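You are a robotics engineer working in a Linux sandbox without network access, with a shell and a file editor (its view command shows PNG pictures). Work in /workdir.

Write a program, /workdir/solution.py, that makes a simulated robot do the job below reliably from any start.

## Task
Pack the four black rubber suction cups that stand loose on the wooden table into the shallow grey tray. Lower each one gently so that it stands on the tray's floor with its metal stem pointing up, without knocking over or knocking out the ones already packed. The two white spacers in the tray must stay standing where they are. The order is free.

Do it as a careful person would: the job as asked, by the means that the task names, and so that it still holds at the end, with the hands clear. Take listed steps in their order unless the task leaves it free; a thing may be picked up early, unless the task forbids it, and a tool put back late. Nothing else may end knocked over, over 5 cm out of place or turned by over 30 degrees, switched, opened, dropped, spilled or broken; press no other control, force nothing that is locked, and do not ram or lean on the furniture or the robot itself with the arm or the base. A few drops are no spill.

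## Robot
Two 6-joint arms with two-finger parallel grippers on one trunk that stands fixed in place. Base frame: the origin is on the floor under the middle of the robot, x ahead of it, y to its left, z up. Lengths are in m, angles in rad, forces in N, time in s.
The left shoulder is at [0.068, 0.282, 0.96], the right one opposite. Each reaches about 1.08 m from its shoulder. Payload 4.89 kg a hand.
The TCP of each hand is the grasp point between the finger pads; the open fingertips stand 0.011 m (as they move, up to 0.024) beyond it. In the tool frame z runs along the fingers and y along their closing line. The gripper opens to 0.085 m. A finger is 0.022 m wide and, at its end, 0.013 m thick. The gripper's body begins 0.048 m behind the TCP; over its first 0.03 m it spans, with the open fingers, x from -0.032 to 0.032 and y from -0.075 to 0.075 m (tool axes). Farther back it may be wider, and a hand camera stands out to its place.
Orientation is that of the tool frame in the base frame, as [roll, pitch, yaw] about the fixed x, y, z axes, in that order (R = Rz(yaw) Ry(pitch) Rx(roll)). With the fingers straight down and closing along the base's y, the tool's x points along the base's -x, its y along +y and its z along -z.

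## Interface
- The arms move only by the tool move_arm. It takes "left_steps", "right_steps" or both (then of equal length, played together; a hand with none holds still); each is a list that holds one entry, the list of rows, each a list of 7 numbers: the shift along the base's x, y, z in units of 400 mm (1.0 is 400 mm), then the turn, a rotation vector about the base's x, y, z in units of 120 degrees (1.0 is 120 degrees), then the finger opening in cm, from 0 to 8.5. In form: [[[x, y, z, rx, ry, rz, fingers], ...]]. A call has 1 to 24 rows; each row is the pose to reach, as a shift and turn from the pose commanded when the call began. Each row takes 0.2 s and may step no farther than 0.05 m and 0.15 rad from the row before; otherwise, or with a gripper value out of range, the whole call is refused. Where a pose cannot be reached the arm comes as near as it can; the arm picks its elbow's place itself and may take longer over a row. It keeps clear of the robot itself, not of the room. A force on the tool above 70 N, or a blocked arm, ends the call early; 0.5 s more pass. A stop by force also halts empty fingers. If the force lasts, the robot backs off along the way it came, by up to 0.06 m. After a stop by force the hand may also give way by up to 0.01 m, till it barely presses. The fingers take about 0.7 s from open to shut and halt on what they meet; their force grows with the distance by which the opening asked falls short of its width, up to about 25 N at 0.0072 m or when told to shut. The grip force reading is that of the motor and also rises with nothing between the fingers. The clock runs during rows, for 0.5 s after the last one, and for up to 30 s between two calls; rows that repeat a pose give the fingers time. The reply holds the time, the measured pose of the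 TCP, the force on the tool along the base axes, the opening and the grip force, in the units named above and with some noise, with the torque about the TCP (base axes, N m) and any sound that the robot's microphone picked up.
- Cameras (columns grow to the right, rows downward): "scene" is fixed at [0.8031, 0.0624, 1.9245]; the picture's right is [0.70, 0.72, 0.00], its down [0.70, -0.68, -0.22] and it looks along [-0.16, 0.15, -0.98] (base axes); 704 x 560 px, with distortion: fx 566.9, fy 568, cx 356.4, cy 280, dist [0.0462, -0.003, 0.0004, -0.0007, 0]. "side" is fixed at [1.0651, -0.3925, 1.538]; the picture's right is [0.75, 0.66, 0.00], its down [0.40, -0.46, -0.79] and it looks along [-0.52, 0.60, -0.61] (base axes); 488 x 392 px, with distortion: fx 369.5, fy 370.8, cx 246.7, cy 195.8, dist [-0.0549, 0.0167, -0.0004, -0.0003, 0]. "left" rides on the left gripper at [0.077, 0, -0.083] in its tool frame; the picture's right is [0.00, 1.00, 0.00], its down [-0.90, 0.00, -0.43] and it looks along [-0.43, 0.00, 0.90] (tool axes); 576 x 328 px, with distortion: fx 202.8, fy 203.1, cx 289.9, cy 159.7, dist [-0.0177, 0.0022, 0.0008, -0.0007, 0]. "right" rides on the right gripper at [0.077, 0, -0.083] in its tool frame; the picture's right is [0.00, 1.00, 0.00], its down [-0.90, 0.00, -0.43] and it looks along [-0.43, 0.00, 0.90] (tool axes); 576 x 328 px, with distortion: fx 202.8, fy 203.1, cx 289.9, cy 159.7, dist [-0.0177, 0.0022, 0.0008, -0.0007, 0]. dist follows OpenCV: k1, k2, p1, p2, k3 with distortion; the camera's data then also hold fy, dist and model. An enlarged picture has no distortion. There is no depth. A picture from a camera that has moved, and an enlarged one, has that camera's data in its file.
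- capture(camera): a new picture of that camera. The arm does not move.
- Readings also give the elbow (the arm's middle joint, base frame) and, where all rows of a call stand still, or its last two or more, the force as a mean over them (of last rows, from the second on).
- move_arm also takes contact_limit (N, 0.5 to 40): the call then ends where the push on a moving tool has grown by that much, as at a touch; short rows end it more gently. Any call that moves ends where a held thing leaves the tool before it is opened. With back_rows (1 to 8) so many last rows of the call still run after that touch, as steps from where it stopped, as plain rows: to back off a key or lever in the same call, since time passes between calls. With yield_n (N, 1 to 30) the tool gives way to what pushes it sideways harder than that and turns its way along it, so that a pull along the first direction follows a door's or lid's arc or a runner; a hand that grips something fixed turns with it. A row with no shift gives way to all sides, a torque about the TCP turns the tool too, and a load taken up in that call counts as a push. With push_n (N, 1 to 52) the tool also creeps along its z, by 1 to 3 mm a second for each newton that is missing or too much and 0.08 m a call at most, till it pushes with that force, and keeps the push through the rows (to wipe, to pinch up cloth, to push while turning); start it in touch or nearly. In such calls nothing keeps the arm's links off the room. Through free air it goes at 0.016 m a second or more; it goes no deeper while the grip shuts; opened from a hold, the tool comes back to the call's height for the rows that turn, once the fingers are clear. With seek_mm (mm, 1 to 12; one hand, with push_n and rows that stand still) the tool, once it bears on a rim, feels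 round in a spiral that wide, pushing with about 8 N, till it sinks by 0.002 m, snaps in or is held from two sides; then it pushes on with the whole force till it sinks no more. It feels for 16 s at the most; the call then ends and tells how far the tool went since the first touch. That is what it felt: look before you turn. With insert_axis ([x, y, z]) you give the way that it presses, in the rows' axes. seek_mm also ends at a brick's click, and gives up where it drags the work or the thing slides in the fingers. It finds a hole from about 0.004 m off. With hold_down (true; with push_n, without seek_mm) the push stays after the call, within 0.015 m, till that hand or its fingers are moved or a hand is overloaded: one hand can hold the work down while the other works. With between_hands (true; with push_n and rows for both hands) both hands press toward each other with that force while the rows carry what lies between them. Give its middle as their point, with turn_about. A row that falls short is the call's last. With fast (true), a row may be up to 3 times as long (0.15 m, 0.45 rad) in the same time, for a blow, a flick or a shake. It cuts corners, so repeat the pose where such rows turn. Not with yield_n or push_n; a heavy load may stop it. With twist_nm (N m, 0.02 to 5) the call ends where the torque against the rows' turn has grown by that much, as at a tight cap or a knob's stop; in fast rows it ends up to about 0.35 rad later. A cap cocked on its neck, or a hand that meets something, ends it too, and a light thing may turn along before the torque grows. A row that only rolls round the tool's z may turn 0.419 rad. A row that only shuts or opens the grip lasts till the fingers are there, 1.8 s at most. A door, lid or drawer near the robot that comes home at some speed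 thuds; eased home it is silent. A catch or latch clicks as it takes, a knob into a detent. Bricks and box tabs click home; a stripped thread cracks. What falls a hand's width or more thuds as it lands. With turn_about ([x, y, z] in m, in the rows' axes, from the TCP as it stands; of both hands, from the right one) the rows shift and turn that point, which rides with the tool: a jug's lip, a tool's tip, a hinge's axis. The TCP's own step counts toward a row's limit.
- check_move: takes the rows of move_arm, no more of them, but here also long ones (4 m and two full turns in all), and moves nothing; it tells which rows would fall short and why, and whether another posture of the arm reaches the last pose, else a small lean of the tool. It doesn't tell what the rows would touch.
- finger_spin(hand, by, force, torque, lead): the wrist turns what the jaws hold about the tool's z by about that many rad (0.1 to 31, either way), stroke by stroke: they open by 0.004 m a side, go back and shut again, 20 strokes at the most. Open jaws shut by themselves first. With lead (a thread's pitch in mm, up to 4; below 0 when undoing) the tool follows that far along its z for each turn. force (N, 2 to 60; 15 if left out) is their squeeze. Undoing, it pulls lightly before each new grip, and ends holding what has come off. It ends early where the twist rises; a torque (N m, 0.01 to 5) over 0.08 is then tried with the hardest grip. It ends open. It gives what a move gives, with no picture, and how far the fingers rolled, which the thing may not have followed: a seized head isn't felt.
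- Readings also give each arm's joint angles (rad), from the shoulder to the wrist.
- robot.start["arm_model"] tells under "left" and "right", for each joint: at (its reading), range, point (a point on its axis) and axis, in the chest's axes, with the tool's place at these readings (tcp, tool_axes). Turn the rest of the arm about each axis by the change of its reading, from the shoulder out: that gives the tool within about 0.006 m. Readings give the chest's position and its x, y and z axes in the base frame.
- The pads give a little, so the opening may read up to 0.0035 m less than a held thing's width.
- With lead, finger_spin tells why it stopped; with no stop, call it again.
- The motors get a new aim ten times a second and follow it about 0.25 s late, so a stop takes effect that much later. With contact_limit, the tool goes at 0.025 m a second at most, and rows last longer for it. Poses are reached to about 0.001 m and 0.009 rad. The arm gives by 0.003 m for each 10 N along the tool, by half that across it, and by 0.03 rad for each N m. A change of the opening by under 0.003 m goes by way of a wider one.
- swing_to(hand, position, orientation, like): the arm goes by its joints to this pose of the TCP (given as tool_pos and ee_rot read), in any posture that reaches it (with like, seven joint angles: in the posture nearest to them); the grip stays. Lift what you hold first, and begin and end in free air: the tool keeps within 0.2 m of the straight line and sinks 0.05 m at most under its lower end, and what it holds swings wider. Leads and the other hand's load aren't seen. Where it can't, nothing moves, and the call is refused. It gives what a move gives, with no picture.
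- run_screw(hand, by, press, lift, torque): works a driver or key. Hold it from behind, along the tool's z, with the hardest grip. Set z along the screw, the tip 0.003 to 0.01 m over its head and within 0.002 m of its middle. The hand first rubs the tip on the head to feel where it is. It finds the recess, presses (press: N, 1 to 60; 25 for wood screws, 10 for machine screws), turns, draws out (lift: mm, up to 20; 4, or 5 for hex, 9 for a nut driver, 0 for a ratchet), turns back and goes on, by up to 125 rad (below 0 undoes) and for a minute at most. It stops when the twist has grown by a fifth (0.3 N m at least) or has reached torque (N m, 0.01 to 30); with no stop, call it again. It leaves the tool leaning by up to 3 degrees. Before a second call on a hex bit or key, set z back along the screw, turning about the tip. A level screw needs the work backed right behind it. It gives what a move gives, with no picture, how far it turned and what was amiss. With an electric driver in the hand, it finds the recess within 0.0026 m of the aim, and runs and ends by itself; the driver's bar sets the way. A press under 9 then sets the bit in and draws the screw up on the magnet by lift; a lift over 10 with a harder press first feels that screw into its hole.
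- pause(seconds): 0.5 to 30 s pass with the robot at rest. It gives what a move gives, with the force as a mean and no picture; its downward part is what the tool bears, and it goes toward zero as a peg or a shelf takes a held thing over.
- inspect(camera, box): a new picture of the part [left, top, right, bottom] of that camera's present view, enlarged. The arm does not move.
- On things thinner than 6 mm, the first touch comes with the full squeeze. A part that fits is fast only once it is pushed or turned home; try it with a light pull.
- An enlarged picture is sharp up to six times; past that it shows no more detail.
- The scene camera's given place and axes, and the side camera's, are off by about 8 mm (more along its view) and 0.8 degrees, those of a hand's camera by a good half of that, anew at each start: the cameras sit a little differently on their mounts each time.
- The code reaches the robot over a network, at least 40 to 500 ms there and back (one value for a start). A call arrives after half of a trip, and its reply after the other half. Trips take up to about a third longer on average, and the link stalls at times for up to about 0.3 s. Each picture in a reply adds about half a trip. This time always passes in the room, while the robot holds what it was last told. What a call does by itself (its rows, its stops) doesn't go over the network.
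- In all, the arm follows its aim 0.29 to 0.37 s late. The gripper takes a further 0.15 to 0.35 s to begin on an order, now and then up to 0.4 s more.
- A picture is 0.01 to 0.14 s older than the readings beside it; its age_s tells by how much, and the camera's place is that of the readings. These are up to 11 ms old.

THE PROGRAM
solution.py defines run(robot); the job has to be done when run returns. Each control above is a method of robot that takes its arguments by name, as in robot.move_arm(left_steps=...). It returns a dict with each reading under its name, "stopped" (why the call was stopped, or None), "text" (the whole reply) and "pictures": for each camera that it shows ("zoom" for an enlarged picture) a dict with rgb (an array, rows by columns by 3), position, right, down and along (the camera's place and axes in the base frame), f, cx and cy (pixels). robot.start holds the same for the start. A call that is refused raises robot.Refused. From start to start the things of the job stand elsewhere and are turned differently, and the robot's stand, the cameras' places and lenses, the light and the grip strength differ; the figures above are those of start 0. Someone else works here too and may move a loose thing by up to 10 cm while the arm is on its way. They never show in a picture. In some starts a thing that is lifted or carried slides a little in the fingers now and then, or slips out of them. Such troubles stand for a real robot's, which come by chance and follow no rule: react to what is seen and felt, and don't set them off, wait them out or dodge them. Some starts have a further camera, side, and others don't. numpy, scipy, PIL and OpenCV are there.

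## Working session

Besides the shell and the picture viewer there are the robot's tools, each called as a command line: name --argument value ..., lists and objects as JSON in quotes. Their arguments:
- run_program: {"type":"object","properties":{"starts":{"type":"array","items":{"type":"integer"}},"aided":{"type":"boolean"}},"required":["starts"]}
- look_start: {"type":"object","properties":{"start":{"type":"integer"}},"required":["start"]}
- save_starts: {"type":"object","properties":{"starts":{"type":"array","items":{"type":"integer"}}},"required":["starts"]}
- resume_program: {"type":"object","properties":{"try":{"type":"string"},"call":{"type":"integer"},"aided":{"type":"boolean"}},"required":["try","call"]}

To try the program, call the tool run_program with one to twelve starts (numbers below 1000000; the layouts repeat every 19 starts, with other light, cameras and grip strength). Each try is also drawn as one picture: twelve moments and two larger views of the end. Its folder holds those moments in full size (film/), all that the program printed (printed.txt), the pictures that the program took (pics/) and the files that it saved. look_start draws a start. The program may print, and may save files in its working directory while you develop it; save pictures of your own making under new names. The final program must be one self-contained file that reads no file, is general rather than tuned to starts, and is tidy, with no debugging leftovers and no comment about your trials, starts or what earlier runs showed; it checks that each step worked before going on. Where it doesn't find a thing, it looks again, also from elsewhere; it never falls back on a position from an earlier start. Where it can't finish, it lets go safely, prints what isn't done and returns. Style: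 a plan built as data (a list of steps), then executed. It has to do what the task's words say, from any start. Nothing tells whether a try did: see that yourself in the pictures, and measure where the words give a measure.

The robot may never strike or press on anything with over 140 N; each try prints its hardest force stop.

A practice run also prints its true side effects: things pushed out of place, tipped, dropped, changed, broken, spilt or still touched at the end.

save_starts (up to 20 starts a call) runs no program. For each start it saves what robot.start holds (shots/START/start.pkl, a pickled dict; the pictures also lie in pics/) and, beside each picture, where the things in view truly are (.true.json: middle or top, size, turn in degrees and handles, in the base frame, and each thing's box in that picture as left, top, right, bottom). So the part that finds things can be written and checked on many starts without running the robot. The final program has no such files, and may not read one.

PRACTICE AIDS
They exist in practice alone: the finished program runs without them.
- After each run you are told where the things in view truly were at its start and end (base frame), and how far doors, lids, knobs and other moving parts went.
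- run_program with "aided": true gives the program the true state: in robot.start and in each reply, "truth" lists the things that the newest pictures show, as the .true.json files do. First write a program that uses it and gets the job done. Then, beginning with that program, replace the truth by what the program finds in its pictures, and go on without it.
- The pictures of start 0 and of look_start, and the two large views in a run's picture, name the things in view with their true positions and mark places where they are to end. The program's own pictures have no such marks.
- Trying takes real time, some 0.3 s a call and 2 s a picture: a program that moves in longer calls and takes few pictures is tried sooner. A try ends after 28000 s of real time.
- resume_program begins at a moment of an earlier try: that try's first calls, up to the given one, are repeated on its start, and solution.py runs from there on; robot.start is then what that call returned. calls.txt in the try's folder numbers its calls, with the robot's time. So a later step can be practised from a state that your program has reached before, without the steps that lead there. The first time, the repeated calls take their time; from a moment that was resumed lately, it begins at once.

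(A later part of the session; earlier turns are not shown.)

View /workdir/runs/004_start0/film.png

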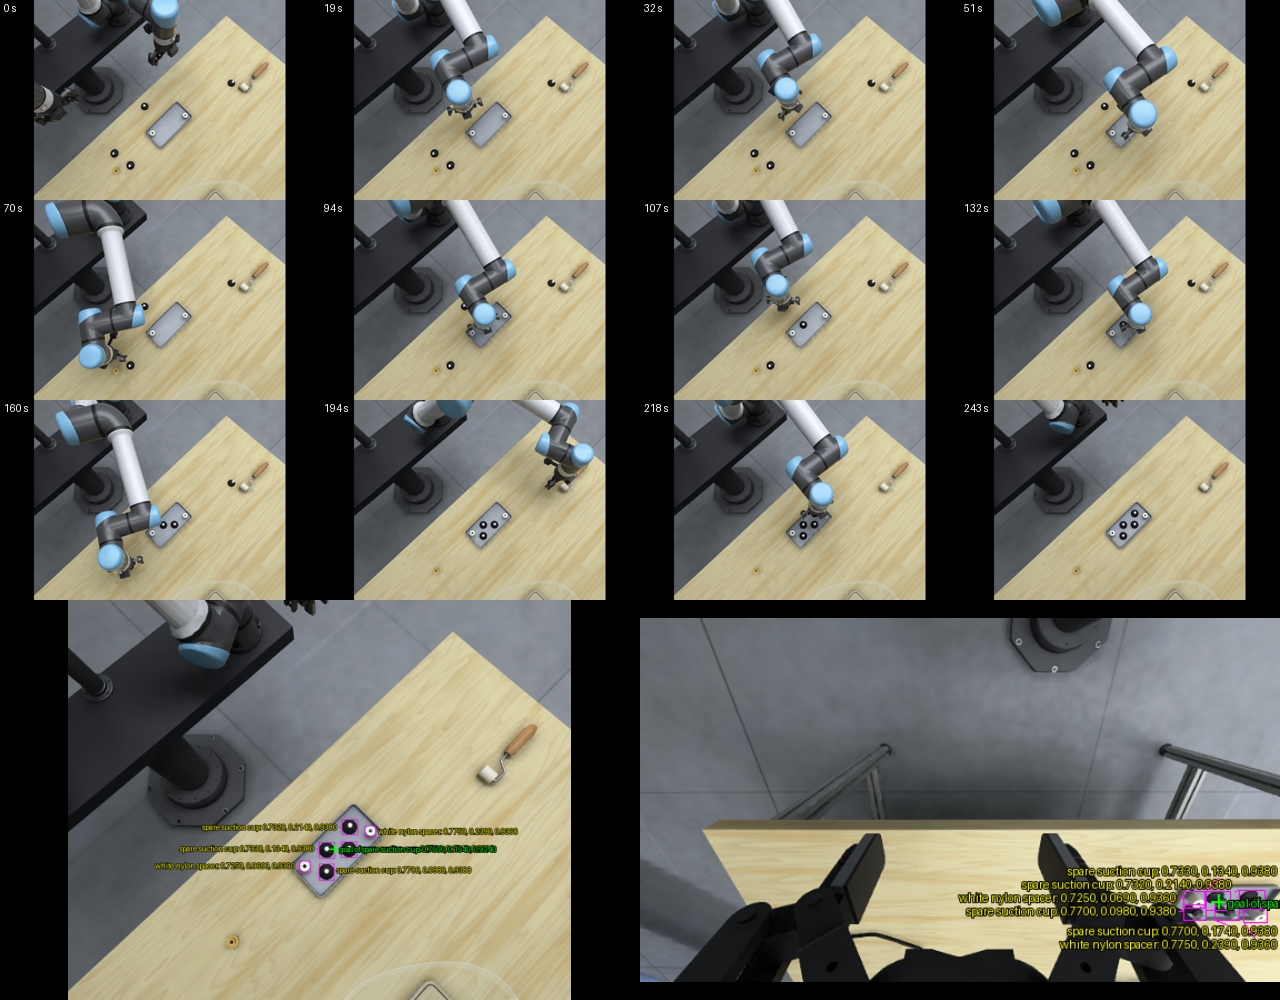

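```bash
cd /workdir && ls && cat build.sh && wc -l src/*.py && cat src/a_head.py src/b_vision.py
```

```text
build.sh
exp1.py
explib.py
geo.py
montage.py
pics
runs
shots
sight.pkl
solution.py
src
start0
t_ba.py
t_fit.py
t_wide.py
view
#!/bin/bash
cd /workdir; cat src/[a-e]_*.py > solution.py
for x in "$@"; do cat src/z_$x.py >> solution.py; done
python3 -c "import solution"
  134 src/a_head.py
  302 src/b_vision.py
  169 src/c_robot.py
   94 src/d_plan.py
  442 src/e_job.py
   44 src/z_dev.py
 1185 total
"""Pack four suction cups into the tray, stems up.

The fixed cameras give a rough map of the table. The hand cameras, calibrated on the
spot, measure each cup and the tray. A cup is held by two flats of its hexagonal stem,
carried low around the other things and lowered until it is felt to stand. The plan is
a list of steps; each checks its result, and after a setback the table is surveyed
again and a new plan is built.
"""
from copy import copy
from dataclasses import dataclass
from itertools import permutations, product

import cv2
import numpy as np
from scipy import ndimage
from scipy.optimize import least_squares, minimize
from scipy.spatial import cKDTree
from scipy.spatial.transform import Rotation, Slerp

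# Sizes of the things (m). A cup's heights are measured from the middle of its foot.
CUP_COUNT = 4
CUP_RADIUS = 0.0189
CUP_HEIGHT = 0.028
SKIRT = [(CUP_RADIUS, 0.0), (CUP_RADIUS, 0.0015), (0.008, 0.009)]
BELLOWS = [(0.008, 0.010), (0.0115, 0.0125), (0.0115, 0.0138), (0.007, 0.018)]
STEM = [(0.006, 0.018), (0.006, 0.0275), (0.0055, CUP_HEIGHT)]
LYING_TILT = np.radians(116)
TRAY_HALF = np.array([0.110, 0.055])
TRAY_CORNER = 0.010
TRAY_WALL = 0.003
TRAY_FLOOR = 0.004
TRAY_RIM = 0.014
SPACER_COUNT = 2
SPACER_RADIUS = 0.012
SPACER_HEIGHT = 0.025
CLUTTER_HEIGHT = 0.035  # taken for any other thing on the table

# The hand (m, tool axes).
TIP = 0.0242  # how far the nearly shut fingertips stand beyond the TCP
FINGER_HALF = 0.011
FINGER_THICK = 0.013
FINGER_SLOPE = 0.09  # in a hand's picture the fingers begin this far (tangent) under the axis
TRAVEL_OPENING = 0.030
LEANS = np.radians([0, 10, 20, 30, 40])  # leaning the fingers outward lengthens the reach
MOST_STRETCH = 0.975  # share of the straight arm's length that may be used

# Handling.
TOUCH_FORCE = 2.5
LOW_CARRY = 0.026  # height of a carried cup's foot over the table
HIGH_CARRY = 0.046
MOST_TILT = np.radians(4)  # of a cup that counts as standing
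ROUNDS = 14

UP = np.array([0.0, 0.0, 1.0])


class Setback(Exception):
    """A step did not have the result it should have."""


# ---------------------------------------------------------------- geometry

def unit(vector):
    return vector / np.linalg.norm(vector)


def heading(angle):
    return np.array([np.cos(angle), np.sin(angle), 0.0])


def turn(rotation_vector):
    return Rotation.from_rotvec(rotation_vector).as_matrix()


def bearing(vector):
    return float(np.arctan2(vector[1], vector[0]))


def wrapped(angle):
    return (angle + np.pi) % (2 * np.pi) - np.pi


def gap(a, b):
    """Level distance between two points."""
    return float(np.hypot(a[0] - b[0], a[1] - b[1]))


def lathe(profile, sides):
    """Corner points of the solid that a list of (radius, height) sweeps round z."""
    angles = np.linspace(0, 2 * np.pi, sides, endpoint=False)
    return np.array([[r * np.cos(a), r * np.sin(a), z] for r, z in profile for a in angles])


def hull(pixels):
    return pixels[cv2.convexHull(pixels.astype(np.float32), returnPoints=False)[:, 0]]


def outside(polygon, pixels):
    """Signed distance of pixels from a convex polygon, above zero outside it."""
    sides = np.roll(polygon, -1, axis=0) - polygon
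    normals = np.stack([sides[:, 1], -sides[:, 0]], axis=1)
    normals /= np.linalg.norm(normals, axis=1, keepdims=True) + 1e-9
    return (pixels @ normals.T - (polygon * normals).sum(axis=1)).max(axis=1)


@dataclass
class Pose:
    """A place and three axes (columns). A cup's z is its stem, its x a corner of the stem."""
    point: np.ndarray
    axes: np.ndarray

    def __matmul__(self, other):
        return Pose(self.carry(other.point), self.axes @ other.axes)

    def inverse(self):
        return Pose(-self.axes.T @ self.point, self.axes.T)

    def carry(self, points):
        return points @ self.axes.T + self.point

    def shifted(self, shift):
        return Pose(self.point + shift, self.axes)

    def nudged(self, six):
        """Shifted and turned in its own axes."""
        return self @ Pose(six[:3], turn(six[3:]))

    @property
    def tilt(self):
        return float(np.arccos(np.clip(self.axes[2, 2], -1, 1)))


CUP_PARTS = [lathe(SKIRT, 48), lathe(BELLOWS, 24), lathe(STEM, 6)]
CUP_MIDDLE = 0.008 * UP


# ---------------------------------------------------------------- pictures

class View:
    """A picture with its camera.

    mount_error corrects the camera's given pose. Rows from free_slope (the tangent of
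    the angle below the camera's axis) on may show the robot's own fingers.
    """

    def __init__(self, picture, mount_error=np.zeros(6), free_slope=np.inf):
        axes = np.column_stack([picture[key] for key in ("right", "down", "along")])
        self.given = Pose(np.array(picture["position"], float), Rotation.from_matrix(axes).as_matrix())
        self.pose = self.given.nudged(mount_error)
        self.rgb = np.asarray(picture["rgb"], np.float32)
        self.size = np.array(self.rgb.shape[1::-1])
        self.focus = np.array([picture["f"], picture.get("fy", picture["f"])], float)
        self.centre = np.array([picture["cx"], picture["cy"]], float)
        self.dist = np.array(picture.get("dist", np.zeros(5)), float)
        self.free_rows = self.centre[1] + free_slope * self.focus[1]

    def project(self, points):
        local = (points - self.pose.point) @ self.pose.axes
        depth = np.maximum(local[..., 2], 1e-3)
        x, y = np.clip(local[..., 0] / depth, -3, 3), np.clip(local[..., 1] / depth, -3, 3)
        k1, k2, p1, p2, k3 = self.dist
        r2 = x * x + y * y
        bend = 1 + r2 * (k1 + r2 * (k2 + r2 * k3))
        bent = np.stack([x * bend + 2 * p1 * x * y + p2 * (r2 + 2 * x * x),
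                         y * bend + 2 * p2 * x * y + p1 * (r2 + 2 * y * y)], axis=-1)
        return np.where((r2 < 4)[..., None], bent * self.focus + self.centre, -1e4)

    def ray(self, pixel):
        """Direction through a pixel, one unit long along the camera's axis."""
        bent = ((np.asarray(pixel, float) - self.centre) / self.focus).reshape(1, 1, 2)
        return self.pose.axes @ np.append(cv2.undistortPoints(bent, np.eye(3), self.dist), 1)

    def on_level(self, pixel, height):
        ray = self.ray(pixel)
        return self.pose.point + ray * (height - self.pose.point[2]) / ray[2]

    def scale(self, point):
        """Pixels for each metre at a point."""
        return self.focus[0] / max((point - self.pose.point) @ self.pose.axes[:, 2], 1e-3)

    def shows(self, pixels, border=0):
        return ((pixels >= border) & (pixels <= self.size - 1 - border)).all(axis=-1)


def sample(image, pixels):
    """Values of a one-channel image at pixels (column, row)."""
    return ndimage.map_coordinates(image, [pixels[..., 1], pixels[..., 0]], order=1, mode="nearest")


def edges(image):
    """Edge points to a fraction of a pixel, with the directions in which the image rises."""
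    smooth = cv2.GaussianBlur(image, (0, 0), 1.0)
    gradient = np.stack(np.gradient(smooth)[::-1], axis=-1)
    strength = np.linalg.norm(gradient, axis=-1)
    rows, columns = np.nonzero(strength > 0.03)
    points = np.stack([columns, rows], axis=1).astype(float)
    here = strength[rows, columns]
    rising = gradient[rows, columns] / here[:, None]
    before, after = sample(strength, points - rising), sample(strength, points + rising)
    peak = (here > before) & (here >= after)
    offset = 0.5 * (before - after)[peak] / (before - 2 * here + after)[peak]
    return points[peak] + offset[:, None] * rising[peak], rising[peak]


def robust_fit(misses, steps, widths, rounds=3):
    """Least squares from zero that heeds ever fewer far-off points, by the given widths."""
    change = np.zeros(len(steps))
    for width in np.repeat(widths, rounds):
        now = misses(change)
        slopes = np.stack([misses(change + 0.01 * step) - now for step in np.diag(steps)], axis=1) / 0.01
        weighted = slopes.T / (1 + (now / width) ** 2) ** 2
        move = np.linalg.solve(weighted @ slopes + 0.1 * width ** 2 * np.eye(len(steps)), -weighted @ now)
        change += steps * move / max(1.0, np.abs(move).max())
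    return change


# ---------------------------------------------------------------- finding cups

def cup_outlines(view, cup):
    return [hull(view.project(cup.carry(part))) for part in CUP_PARTS]


def stem_in_front(view, cup):
    return unit(view.pose.point - cup.point) @ cup.axes[:, 2] > 0


def rubber_distance(view, cup, pixels):
    """Signed distance (m) of pixels from the black part of a cup's image."""
    skirt, bellows, stem = (outside(outline, pixels) for outline in cup_outlines(view, cup))
    distance = np.minimum(skirt, bellows)
    if stem_in_front(view, cup):
        distance = np.maximum(distance, -stem)
    return distance / view.scale(cup.point)


def resting_poses():
    """Ways in which a cup can come to rest: standing, leaning on something, or lying."""
    poses = [Pose(np.zeros(3), np.eye(3))]
    for tilt, count in ((np.radians(25), 6), (np.radians(60), 8), (LYING_TILT, 12)):
        for angle in np.linspace(0, 2 * np.pi, count, endpoint=False):
            poses.append(Pose(CUP_RADIUS * np.sin(tilt) * UP, turn(tilt * heading(angle))))
    return poses


class CupFinder:
    """Fits the cup's shape to the black rubber in an enlarged picture."""
    COARSE = 1000  # pixels for each metre in the rough search

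    def __init__(self, view):
        self.view = view
        value = view.rgb.max(axis=2) / np.percentile(view.rgb.max(axis=2), 70)
        self.dark = np.clip((0.58 - value) / 0.22, 0, 1)
        points, rising = edges(np.minimum(value, 1.0))
        inner, outer = sample(value, points - 3 * rising), sample(value, points + 3 * rising)
        self.edges = points[(inner < 0.45) & (outer > 1.6 * inner) & (outer > 0.33)]

    def rough(self, cup, reach):
        """The cup moved across the picture to where it covers the dark best, and a score."""
        shrink = self.COARSE / self.view.scale(cup.point)
        dark = cv2.resize(self.dark, None, fx=shrink, fy=shrink, interpolation=cv2.INTER_AREA)
        middle = self.view.project(cup.carry(CUP_MIDDLE))
        half = 32
        masks = np.zeros((3, 2 * half + 1, 2 * half + 1), np.uint8)
        for mask, outline in zip(masks, cup_outlines(self.view, cup)):
            cv2.fillConvexPoly(mask, np.int32(16 * ((outline - middle) * shrink + half)), 1, shift=4)
        rubber = (masks[0] | masks[1]) & (1 - masks[2] * stem_in_front(self.view, cup))
        around = cv2.dilate(masks.max(axis=0), np.ones((7, 7), np.uint8)) - rubber
        template = np.float32(rubber / rubber.sum() - around / around.sum())
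        score = cv2.filter2D(dark, -1, template, borderType=cv2.BORDER_CONSTANT)
        rows, columns = np.indices(score.shape)
        pixels = (np.stack([columns, rows], axis=-1) + 0.5) / shrink - 0.5
        score[np.linalg.norm(pixels - middle, axis=-1) * shrink > reach * self.COARSE] = -1
        best = np.unravel_index(score.argmax(), score.shape)
        old = cup.carry(CUP_MIDDLE)
        return score[best], cup.shifted(self.view.on_level(pixels[best], old[2]) - old)

    def refine(self, cup, free, widths):
        """The cup fitted to the edges; free lists which of Pose.nudged's six may change."""
        near = self.edges[np.abs(rubber_distance(self.view, cup, self.edges)) < 3 * widths[0]]
        if len(near) < 30:
            return cup
        near = near[::1 + len(near) // 400]
        spread = np.eye(6)[:, free]
        depth = np.linalg.norm(cup.point - self.view.pose.point)
        steps = np.array([0.03 * depth] * 3 + [0.15] * 3)[free]

        def misses(change):
            return rubber_distance(self.view, cup.nudged(spread @ change), near)

        return cup.nudged(spread @ robust_fit(misses, steps, widths))

    def quality(self, cup):
        """Share of the cup's outline that has an edge on it, times the darkness inside."""
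        scale = self.view.scale(cup.point)
        middle = self.view.project(cup.carry(CUP_MIDDLE))
        steps = np.linspace(-0.026, 0.026, 105) * scale
        pixels = middle + np.stack(np.meshgrid(steps, steps), axis=-1).reshape(-1, 2)
        distance = rubber_distance(self.view, cup, pixels)
        outline, inside = pixels[np.abs(distance) < 0.0001], pixels[distance < -0.001]
        if not len(outline) or not len(inside) or not len(self.edges):
            return 0.0
        misses = np.linalg.norm(outline[:, None] - self.edges, axis=-1).min(axis=1)
        return float(np.mean(misses < 0.0004 * scale + 0.5) * sample(self.dark, inside).mean())

    def spun(self, cup):
        """The cup turned about its axis so that the stem's flats lie on the edges."""
        scale = self.view.scale(cup.point)
        tries = [cup.nudged(np.array([0, 0, 0, 0, 0, spin])) for spin in np.radians(np.arange(0, 60, 2))]
        misses = [outside(hull(self.view.project(one.carry(CUP_PARTS[2]))), self.edges) / scale for one in tries]
        return tries[int(np.argmax([np.exp(-(miss / 0.0003) ** 2).sum() for miss in misses]))]

    def fitted(self, cup, free):
        cup = self.spun(self.refine(cup, free, [0.002, 0.0007]))
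        cup = self.spun(self.refine(cup, [0, 1, 2, 3, 4], [0.0006, 0.00025]))
        return self.quality(cup), cup

    def find(self, spot, reach):
        """The cup within reach of a spot on its support, or None."""
        standing, *others = [self.rough(pose.shifted(spot), reach) for pose in resting_poses()]
        others.sort(key=lambda pair: -pair[0])
        best, cup = self.fitted(standing[1], [0, 1, 2])
        for score, guess in others[:5]:
            if best < 0.85 and score > 0.3:
                best, cup = max((best, cup), self.fitted(guess, [0, 1, 2, 3, 4]), key=lambda pair: pair[0])
        return cup if best > 0.62 else None


# ---------------------------------------------------------------- finding the rest

class TopView:
    """A picture laid out on a level square: rows run along x, columns along y."""

    def __init__(self, view, middle, half, cell):
        steps = np.arange(-half, half + cell / 2, cell)
        self.cell = cell
        self.points = middle + np.stack(np.meshgrid(steps, steps, [0.0], indexing="ij"), axis=-1)[:, :, 0]
        self.pixels = view.project(self.points).astype(np.float32)
        self.seen = view.shows(self.pixels, 2) & (self.pixels[..., 1] < view.free_rows)

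    def of(self, image):
        return cv2.remap(image, self.pixels[..., 0], self.pixels[..., 1], cv2.INTER_LINEAR)

    def mean(self, values, kernel, least=0.5):
        """Mean of the seen values under a kernel, at every cell; nan where too few are seen."""
        kernel = np.float32(kernel / kernel.sum())
        total, weight = (cv2.filter2D(np.float32(layer), -1, kernel, borderType=cv2.BORDER_CONSTANT)
                         for layer in (values * self.seen, self.seen))
        return np.where(weight > least, total / np.maximum(weight, least), np.nan)

    def offsets(self, reach):
        steps = np.arange(-round(reach / self.cell), round(reach / self.cell) + 1) * self.cell
        return np.stack(np.meshgrid(steps, steps, indexing="ij"), axis=-1)

    def ring(self, values, inner, outer):
        radii = np.linalg.norm(self.offsets(outer), axis=-1)
        return self.mean(values, (radii >= inner) & (radii <= outer))

    def peaks(self, score, least, apart, most):
        score, found = np.nan_to_num(score, nan=-1.0), []
        while len(found) < most and score.max() > least:
            found.append(self.points[np.unravel_index(score.argmax(), score.shape)])
            score[np.linalg.norm(self.points - found[-1], axis=-1) < apart] = -1
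        return found


class Colours:
    """How grey and how bright each pixel is, measured against the table's wood."""

    def __init__(self, view):
        rgb = cv2.GaussianBlur(view.rgb, (0, 0), 0.7) + 8
        yellow = np.log(rgb[..., :2].mean(axis=2) / rgb[..., 2])
        red = np.log(rgb[..., 0] / rgb[..., 1])
        value = rgb.max(axis=2)
        lit = value > 0.6 * np.percentile(value, 90)
        wood = lit & (yellow > np.percentile(yellow[lit], 90) - 0.2)
        self.bright = value / np.median(value[wood])
        self.blue = rgb[..., 2] / np.median(value[wood])
        yellow, red = yellow - np.median(yellow[wood]), red - np.median(red[wood])
        self.grey = np.float32(np.clip((-yellow - 0.14) / 0.16, 0, 1))
        stark = cv2.morphologyEx(np.log(value), cv2.MORPH_GRADIENT, np.ones((3, 3))) > 0.22
        self.foreign = np.float32((yellow < -0.17) | (yellow > 0.3) | (red > 0.16) | (self.bright < 0.4) | stark)


def dark_spots(view, middle, half):
    """Places on the level of middle where something black of a cup's size is, the likeliest first."""
    top = TopView(view, middle + CUP_MIDDLE, half, 0.002)
    dark = np.clip((0.47 - top.of(Colours(view).bright)) / 0.15, 0, 1)
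    score = top.ring(dark, 0, 0.016) - 1.5 * top.ring(dark, 0.027, 0.033)
    return [spot - CUP_MIDDLE for spot in top.peaks(score, 0.3, 0.03, 10)]


def tray_distance(offsets):
    """Signed distance from the tray's outer wall of level offsets along and across it."""
    beyond = np.abs(offsets) - (TRAY_HALF - TRAY_CORNER)
    return np.linalg.norm(np.maximum(beyond, 0), axis=-1) + np.minimum(beyond.max(axis=-1), 0) - TRAY_CORNER


def tray_outline(height):
    corners = [[*(np.array(signs) * (TRAY_HALF - TRAY_CORNER)), height] for signs in product((-1, 1), repeat=2)]
    return (np.array(corners)[:, None] + lathe([(TRAY_CORNER, 0)], 16)).reshape(-1, 3)


def find_tray(view, middle, half):
    """The tray's pose (x along it, origin on the table), or None."""
    grey = Colours(view).grey
    top = TopView(view, middle + TRAY_RIM / 2 * UP, half, 0.004)
    laid_out, best, tray = top.of(grey), 0.6, None
    for angle in np.radians(np.arange(0, 180, 5)):
        distance = tray_distance(top.offsets(0.15) @ turn(angle * UP)[:2, :2])
        score = (top.mean(laid_out, (distance < 0) & (distance > -0.02), 0.35)
                 - top.mean(laid_out, (distance > 0.002) & (distance < 0.02), 0.35))
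        for point in top.peaks(score, best, 0, 1):
            best, tray = np.nanmax(score), Pose(point - TRAY_RIM / 2 * UP, turn(angle * UP))
    if tray is None:
        return None
    body = np.vstack([tray_outline(0), tray_outline(TRAY_RIM)])
    spread, scale = np.eye(6)[:, [0, 1, 5]], view.scale(tray.point)
    points, _ = edges(grey)
    points = points[(np.abs(outside(hull(view.project(tray.carry(body))), points)) < 0.012 * scale)
                    & (points[:, 1] < view.free_rows)]

    def misses(change):
        return outside(hull(view.project(tray.nudged(spread @ change).carry(body))), points) / scale

    return tray.nudged(spread @ robust_fit(misses, np.array([0.005, 0.005, 0.05]), [0.006, 0.003, 0.002]))


def find_spacers(view, tray):
    """Feet of the standing spacers: white rings with a dark hole, seen at their tops' height."""
    top = TopView(view, tray.point + (TRAY_FLOOR + SPACER_HEIGHT) * UP, 0.135, 0.001)
    blue = top.of(Colours(view).blue)
    face = top.ring(blue, 0.0055, 0.0105)
    around, hole = face - top.ring(blue, 0.0135, 0.017), face - top.ring(blue, 0, 0.003)
    score = np.minimum(around, hole) + 0.3 * (around + hole)
    score[tray_distance(tray.inverse().carry(top.points)[..., :2]) > -0.008] = -1
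    return [spot - SPACER_HEIGHT * UP for spot in top.peaks(score, 0.15, 0.022, SPACER_COUNT)]
```

```bash
cd /workdir && cat src/c_robot.py src/d_plan.py
```

```text
# ---------------------------------------------------------------- the robot

class Camera:
    """A fixed camera, or one that rides on a hand."""

    def __init__(self, robot, name, hand=None):
        self.robot, self.name, self.hand = robot, name, hand
        self.mount_error = np.zeros(6)
        self.wide = self.mount = self.close = None

    def look(self):
        picture = self.robot.capture(camera=self.name)["pictures"][self.name]
        self.wide = View(picture, self.mount_error, FINGER_SLOPE if self.hand else np.inf)
        if self.hand:
            self.mount = self.hand.pose.inverse() @ self.wide.given
        return self.wide

    def enlarge(self, spot, reach):
        """An enlarged picture of a cup within reach of a spot, or None if that is out of view."""
        view = copy(self.wide)
        if self.hand:
            view.pose = (self.hand.pose @ self.mount).nudged(self.mount_error)
        middle, half = view.project(spot + CUP_MIDDLE), (0.025 + reach) * view.scale(spot)
        if not view.shows(middle, 4):
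            return None
        box = np.concatenate([np.maximum(middle - half, 0), np.minimum(middle + half, view.size)])
        reply = self.robot.inspect(camera=self.name, box=[int(round(side)) for side in box])
        self.close = View(reply["pictures"]["zoom"], self.mount_error)
        return self.close

    def measure(self, spot, reach=0.012):
        """The pose of the cup within reach of a spot on its support, or None."""
        view = self.enlarge(spot, reach)
        return CupFinder(view).find(spot, reach) if view else None


def attitude(yaw, lean):
    """Tool axes with the fingers down and leaning toward yaw, the camera behind them."""
    return turn(yaw * UP) @ turn([0, np.pi - lean, 0])


def hand_points(opening):
    """Points on the fingers, the body and the camera of a hand, in tool axes."""
    tip = TIP - 1.8 * opening ** 2
    fingers = product((-FINGER_HALF, 0, FINGER_HALF), opening / 2 + np.array([0, FINGER_THICK]), (tip, 0.008, -0.01))
    body = product((-0.032, 0, 0.032), (0, 0.025, 0.05, 0.075), (-0.048,))
    camera = product((0.055, 0.1), (0, 0.022), (-0.062, -0.095))
    half = np.array([*fingers, *body, *camera])
    return np.vstack([half, half * [1, -1, 1]])


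class Hand:
    """One arm: its readings, its reach and its moves."""

    def __init__(self, robot, name):
        self.robot, self.name, self.reading = robot, name, robot.start
        self.camera = Camera(robot, name, self)
        self.calibrated = False
        self.opening = min(self.width, 0.085)
        model = robot.start["arm_model"][name]
        points, axes = np.array(model["point"]), np.array(model["axis"])
        self.base = np.array(robot.start["chest position"]) + points[0]
        in_plane = points - np.outer((points - points[0]) @ axes[1], axes[1])
        self.arm_length = np.linalg.norm(in_plane[3] - in_plane[1]) + np.linalg.norm(in_plane[4] - in_plane[3])
        self.side_offset = (points[5] - points[0]) @ axes[1]
        self.wrist_link = abs((points[6] - points[5]) @ axes[5])
        self.wrist_to_tcp = abs((np.array(model["tcp"]) - points[5]) @ axes[6])
        self.home = Pose(self.base + [0.32, 0.03 * np.sign(self.base[1]), 0.24], attitude(0, 0))

    @property
    def pose(self):
        return Pose(np.array(self.reading[self.name + "_tool_pos"], float),
                    Rotation.from_euler("xyz", self.reading[self.name + "_ee_rot"]).as_matrix())

    @property
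    def width(self):
        return self.reading[self.name + "_opening"]

    def stretch(self, pose):
        """How much of the straight arm's length a pose takes."""
        wrist = pose.point - self.wrist_to_tcp * pose.axes[:, 2] - self.base
        outward = bearing(wrist) - np.arcsin(np.clip(self.side_offset / np.hypot(*wrist[:2]), -1, 1))
        normal = heading(outward + np.pi / 2)
        link = self.wrist_link * unit(np.cross(pose.axes[:, 2], normal))
        return np.linalg.norm(wrist - self.side_offset * normal - link) / self.arm_length

    def strain(self, pose):
        """How awkward a pose is for the arm; infinite if it is out of bounds."""
        stretch = self.stretch(pose)
        swing = abs(wrapped(bearing(pose.axes[:, 1]) - np.pi / 2 - bearing(pose.point - self.base)))
        if stretch > MOST_STRETCH or swing > np.radians(125):
            return np.inf
        return (max(stretch - 0.93, 0) / 0.035) ** 2 + 0.5 * swing ** 2

    def lookout(self, spot, distance, yaw=None):
        """A pose from which the camera sees a spot from that far, clear of the fingers."""
        yaw = bearing(spot - self.base) if yaw is None else yaw
        ahead = np.array([0.077, 0, -0.083]) + distance * np.array([-0.2, 0, 0.98])
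        poses = [Pose(spot - axes @ ahead, axes) for axes in (attitude(yaw, lean) for lean in LEANS)]
        pose = next((pose for pose in poses if self.stretch(pose) < 0.95), poses[-1])
        while self.stretch(pose) > 0.965:
            pose = pose.shifted(-0.005 * heading(bearing(pose.point - self.base)))
        return pose

    def send(self, origin, poses, **guard):
        """One call of rows; returns why it was stopped, or None."""
        rows = [[*(pose.point - origin.point) / 0.4,
                 *Rotation.from_matrix(pose.axes @ origin.axes.T).as_rotvec() / np.radians(120),
                 100 * self.opening] for pose in poses]
        self.reading = self.robot.move_arm(**{self.name + "_steps": [np.array(rows).tolist()]}, **guard)
        return self.reading["stopped"]

    def move(self, *path, pace=0.045):
        """Through the poses, starting and ending softly, at most pace (m) a row."""
        path = [self.pose, *path]
        points = np.array([pose.point for pose in path])
        turns = Rotation.from_matrix([pose.axes for pose in path])
        rows = np.maximum(np.linalg.norm(np.diff(points, axis=0), axis=1) / pace,
                          (turns[1:] * turns[:-1].inv()).magnitude() / (2.8 * pace))
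        marks = np.concatenate([[0], np.cumsum(rows + 1e-6)])
        axes_at, origin = Slerp(marks, turns), path[0]
        legs = np.linspace(0, marks[-1], int(marks[-1] / 16) + 2)
        for begin, end in zip(legs, legs[1:]):
            speeds = np.ones(int(end - begin) + 4)
            speeds[:3] *= (0.25, 0.5, 0.75)
            speeds[-3:] *= (0.75, 0.5, 0.25)
            stops = np.minimum(begin + (end - begin) * np.cumsum(speeds) / speeds.sum(), end)
            poses = [Pose(np.array([np.interp(stop, marks, axis) for axis in points.T]), axes_at(stop).as_matrix())
                     for stop in stops]
            stopped = self.send(origin, poses + poses[-1:] * 2)
            if stopped:
                raise Setback(stopped)
            origin = poses[-1]
        if np.linalg.norm(self.pose.point - path[-1].point) > 0.012:
            raise Setback(f"the {self.name} hand fell short of its goal")

    def settle(self, pose, within=0.0012):
        """Take out what play in the joints has left of the way to a pose."""
        for _ in range(3):
            if np.linalg.norm(self.pose.point - pose.point) > within:
                self.move(pose, pace=0.01)

    def creep(self, shift, pace):
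        """Slowly along a shift, pace (m) a row; says whether a touch ended it."""
        goal = self.pose.point + shift
        for left in range(int(np.linalg.norm(shift) / pace / 24) + 1, 0, -1):
            origin = self.pose
            part = (goal - origin.point) / left
            count = int(min(np.linalg.norm(part) / pace + 1, 24))
            stopped = self.send(origin, [origin.shifted(part * (row + 1) / count) for row in range(count)],
                                contact_limit=TOUCH_FORCE)
            if stopped:
                return True
        return False

    def grip(self, opening):
        self.opening = opening
        self.send(self.pose, [self.pose] * 2)

    def rise(self, height):
        """Straight up to a height, drawing in where the arm would not reach."""
        pose = self.pose.shifted(max(height - self.pose.point[2], 0) * UP)
        clear = self.pose.shifted(min(pose.point[2] - self.pose.point[2], 0.025) * UP)
        while self.stretch(pose) > 0.985:
            pose = pose.shifted(-0.005 * heading(bearing(pose.point - self.base)))
        if pose.point[2] > self.pose.point[2] + 0.004:
            self.move(clear, pose, pace=0.025)


# ---------------------------------------------------------------- room to move

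class Chart:
    """Where the table is bare, from the pictures so far."""
    HALF, CELL = 0.9, 0.004

    def __init__(self, middle):
        self.middle = middle
        self.bare = np.zeros((int(round(2 * self.HALF / self.CELL)) + 1,) * 2, bool)
        self.clutter, self.inland = np.zeros((0, 3)), np.zeros(self.bare.shape)

    def note(self, view, cups, tray):
        """Enter a picture. The cups and the tray are kept track of elsewhere."""
        top = TopView(view, self.middle, self.HALF, self.CELL)
        bare = top.of(Colours(view).foreign) < 0.3
        for cup in cups:
            bare |= np.linalg.norm((top.points - cup.point)[..., :2], axis=-1) < 0.036
        if tray:
            bare |= tray_distance(tray.inverse().carry(top.points)[..., :2]) < 0.018
        sight = view.pose.point - top.points
        steep = top.seen & (sight[..., 2] > 0.55 * np.linalg.norm(sight, axis=-1))
        self.bare[steep] = bare[steep]
        solid = ndimage.binary_opening(self.bare, iterations=11)
        table = np.zeros(self.bare.shape, np.uint8)
        if solid.any():
            cv2.fillConvexPoly(table, cv2.convexHull(np.argwhere(solid)[:, ::-1].astype(np.int32)), 1)
        self.inland = ndimage.distance_transform_edt(table) * self.CELL
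        things = ~self.bare & (self.inland > 0.02)
        things &= ndimage.uniform_filter(np.float32(things), 3) > 0.3
        self.clutter = top.points[things] - self.middle + CLUTTER_HEIGHT * UP

    def tops(self):
        return self.clutter + self.middle

    def from_edge(self, points):
        """How far inside the table's edge points lie."""
        return sample(self.inland, ((points - self.middle)[..., 1::-1] + self.HALF) / self.CELL)


def clearance(points, tops):
    """Least distance of points from things that reach from the table up to the points tops."""
    tops = tops[np.linalg.norm(tops[:, :2] - points[:, :2].mean(axis=0), axis=1) < 0.16]
    apart = points[:, None] - tops
    apart[..., 2] = np.maximum(apart[..., 2], 0)
    return np.linalg.norm(apart, axis=-1).min(initial=0.1)


def plan_slots(tray, spacers, packed, count):
    """Places on the tray's floor for more cups, as far from everything as can be."""
    to_tray = tray.inverse()
    discs = [(to_tray.carry(foot)[:2], SPACER_RADIUS + 0.005) for foot in spacers]
    discs += [(to_tray.carry(cup.point)[:2], CUP_RADIUS) for cup in packed]
    limit = TRAY_HALF - TRAY_WALL - CUP_RADIUS

    def rooms(flat):
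        slots = flat.reshape(-1, 2)
        pairs = np.linalg.norm(slots[:, None] - slots, axis=-1)[np.triu_indices(count, 1)] - 2 * CUP_RADIUS
        beside = [np.linalg.norm(slots - middle, axis=1) - radius - CUP_RADIUS for middle, radius in discs]
        return np.concatenate([(limit - slots).ravel(), (limit + slots).ravel(), pairs, *beside])

    starts = np.random.default_rng(0).uniform(-limit, limit, (16, count, 2))
    results = [minimize(lambda mm: np.logaddexp.reduce(-1000 * rooms(mm / 1000)), 1000 * start.ravel()).x / 1000
               for start in starts]
    best = max(results, key=lambda flat: rooms(flat).min())
    return [tray.carry(np.array([*slot, TRAY_FLOOR])) for slot in best.reshape(-1, 2)]


@dataclass
class Hold:
    """A way to hold a cup."""
    tool: Pose  # the tool in the cup's axes
    width: float  # of what the fingers shut on
    opening: float  # with which they come and go
    cost: float
    slant: np.ndarray  # the cup's axes when it is let go, but for a turn about the vertical


def stem_holds(lean):
    """The six holds across the stem's flats with the fingers leaning that far."""
    tip = (0.019 + 0.0047 * np.tan(lean)) * UP
    return [Hold(Pose(tip - TIP * axes[:, 2], axes), 0.0104, TRAVEL_OPENING, (lean / 0.35) ** 2, np.eye(3))
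            for axes in (attitude(yaw, lean) for yaw in np.radians(np.arange(0, 360, 60)))]


@dataclass
class Errand:
    """One cup's way from where it is to where it is to stand."""
    hand: Hand
    cup: Pose
    goal: np.ndarray
    hold: Hold = None
    rest: Pose = None  # the cup's pose when it is let go
```

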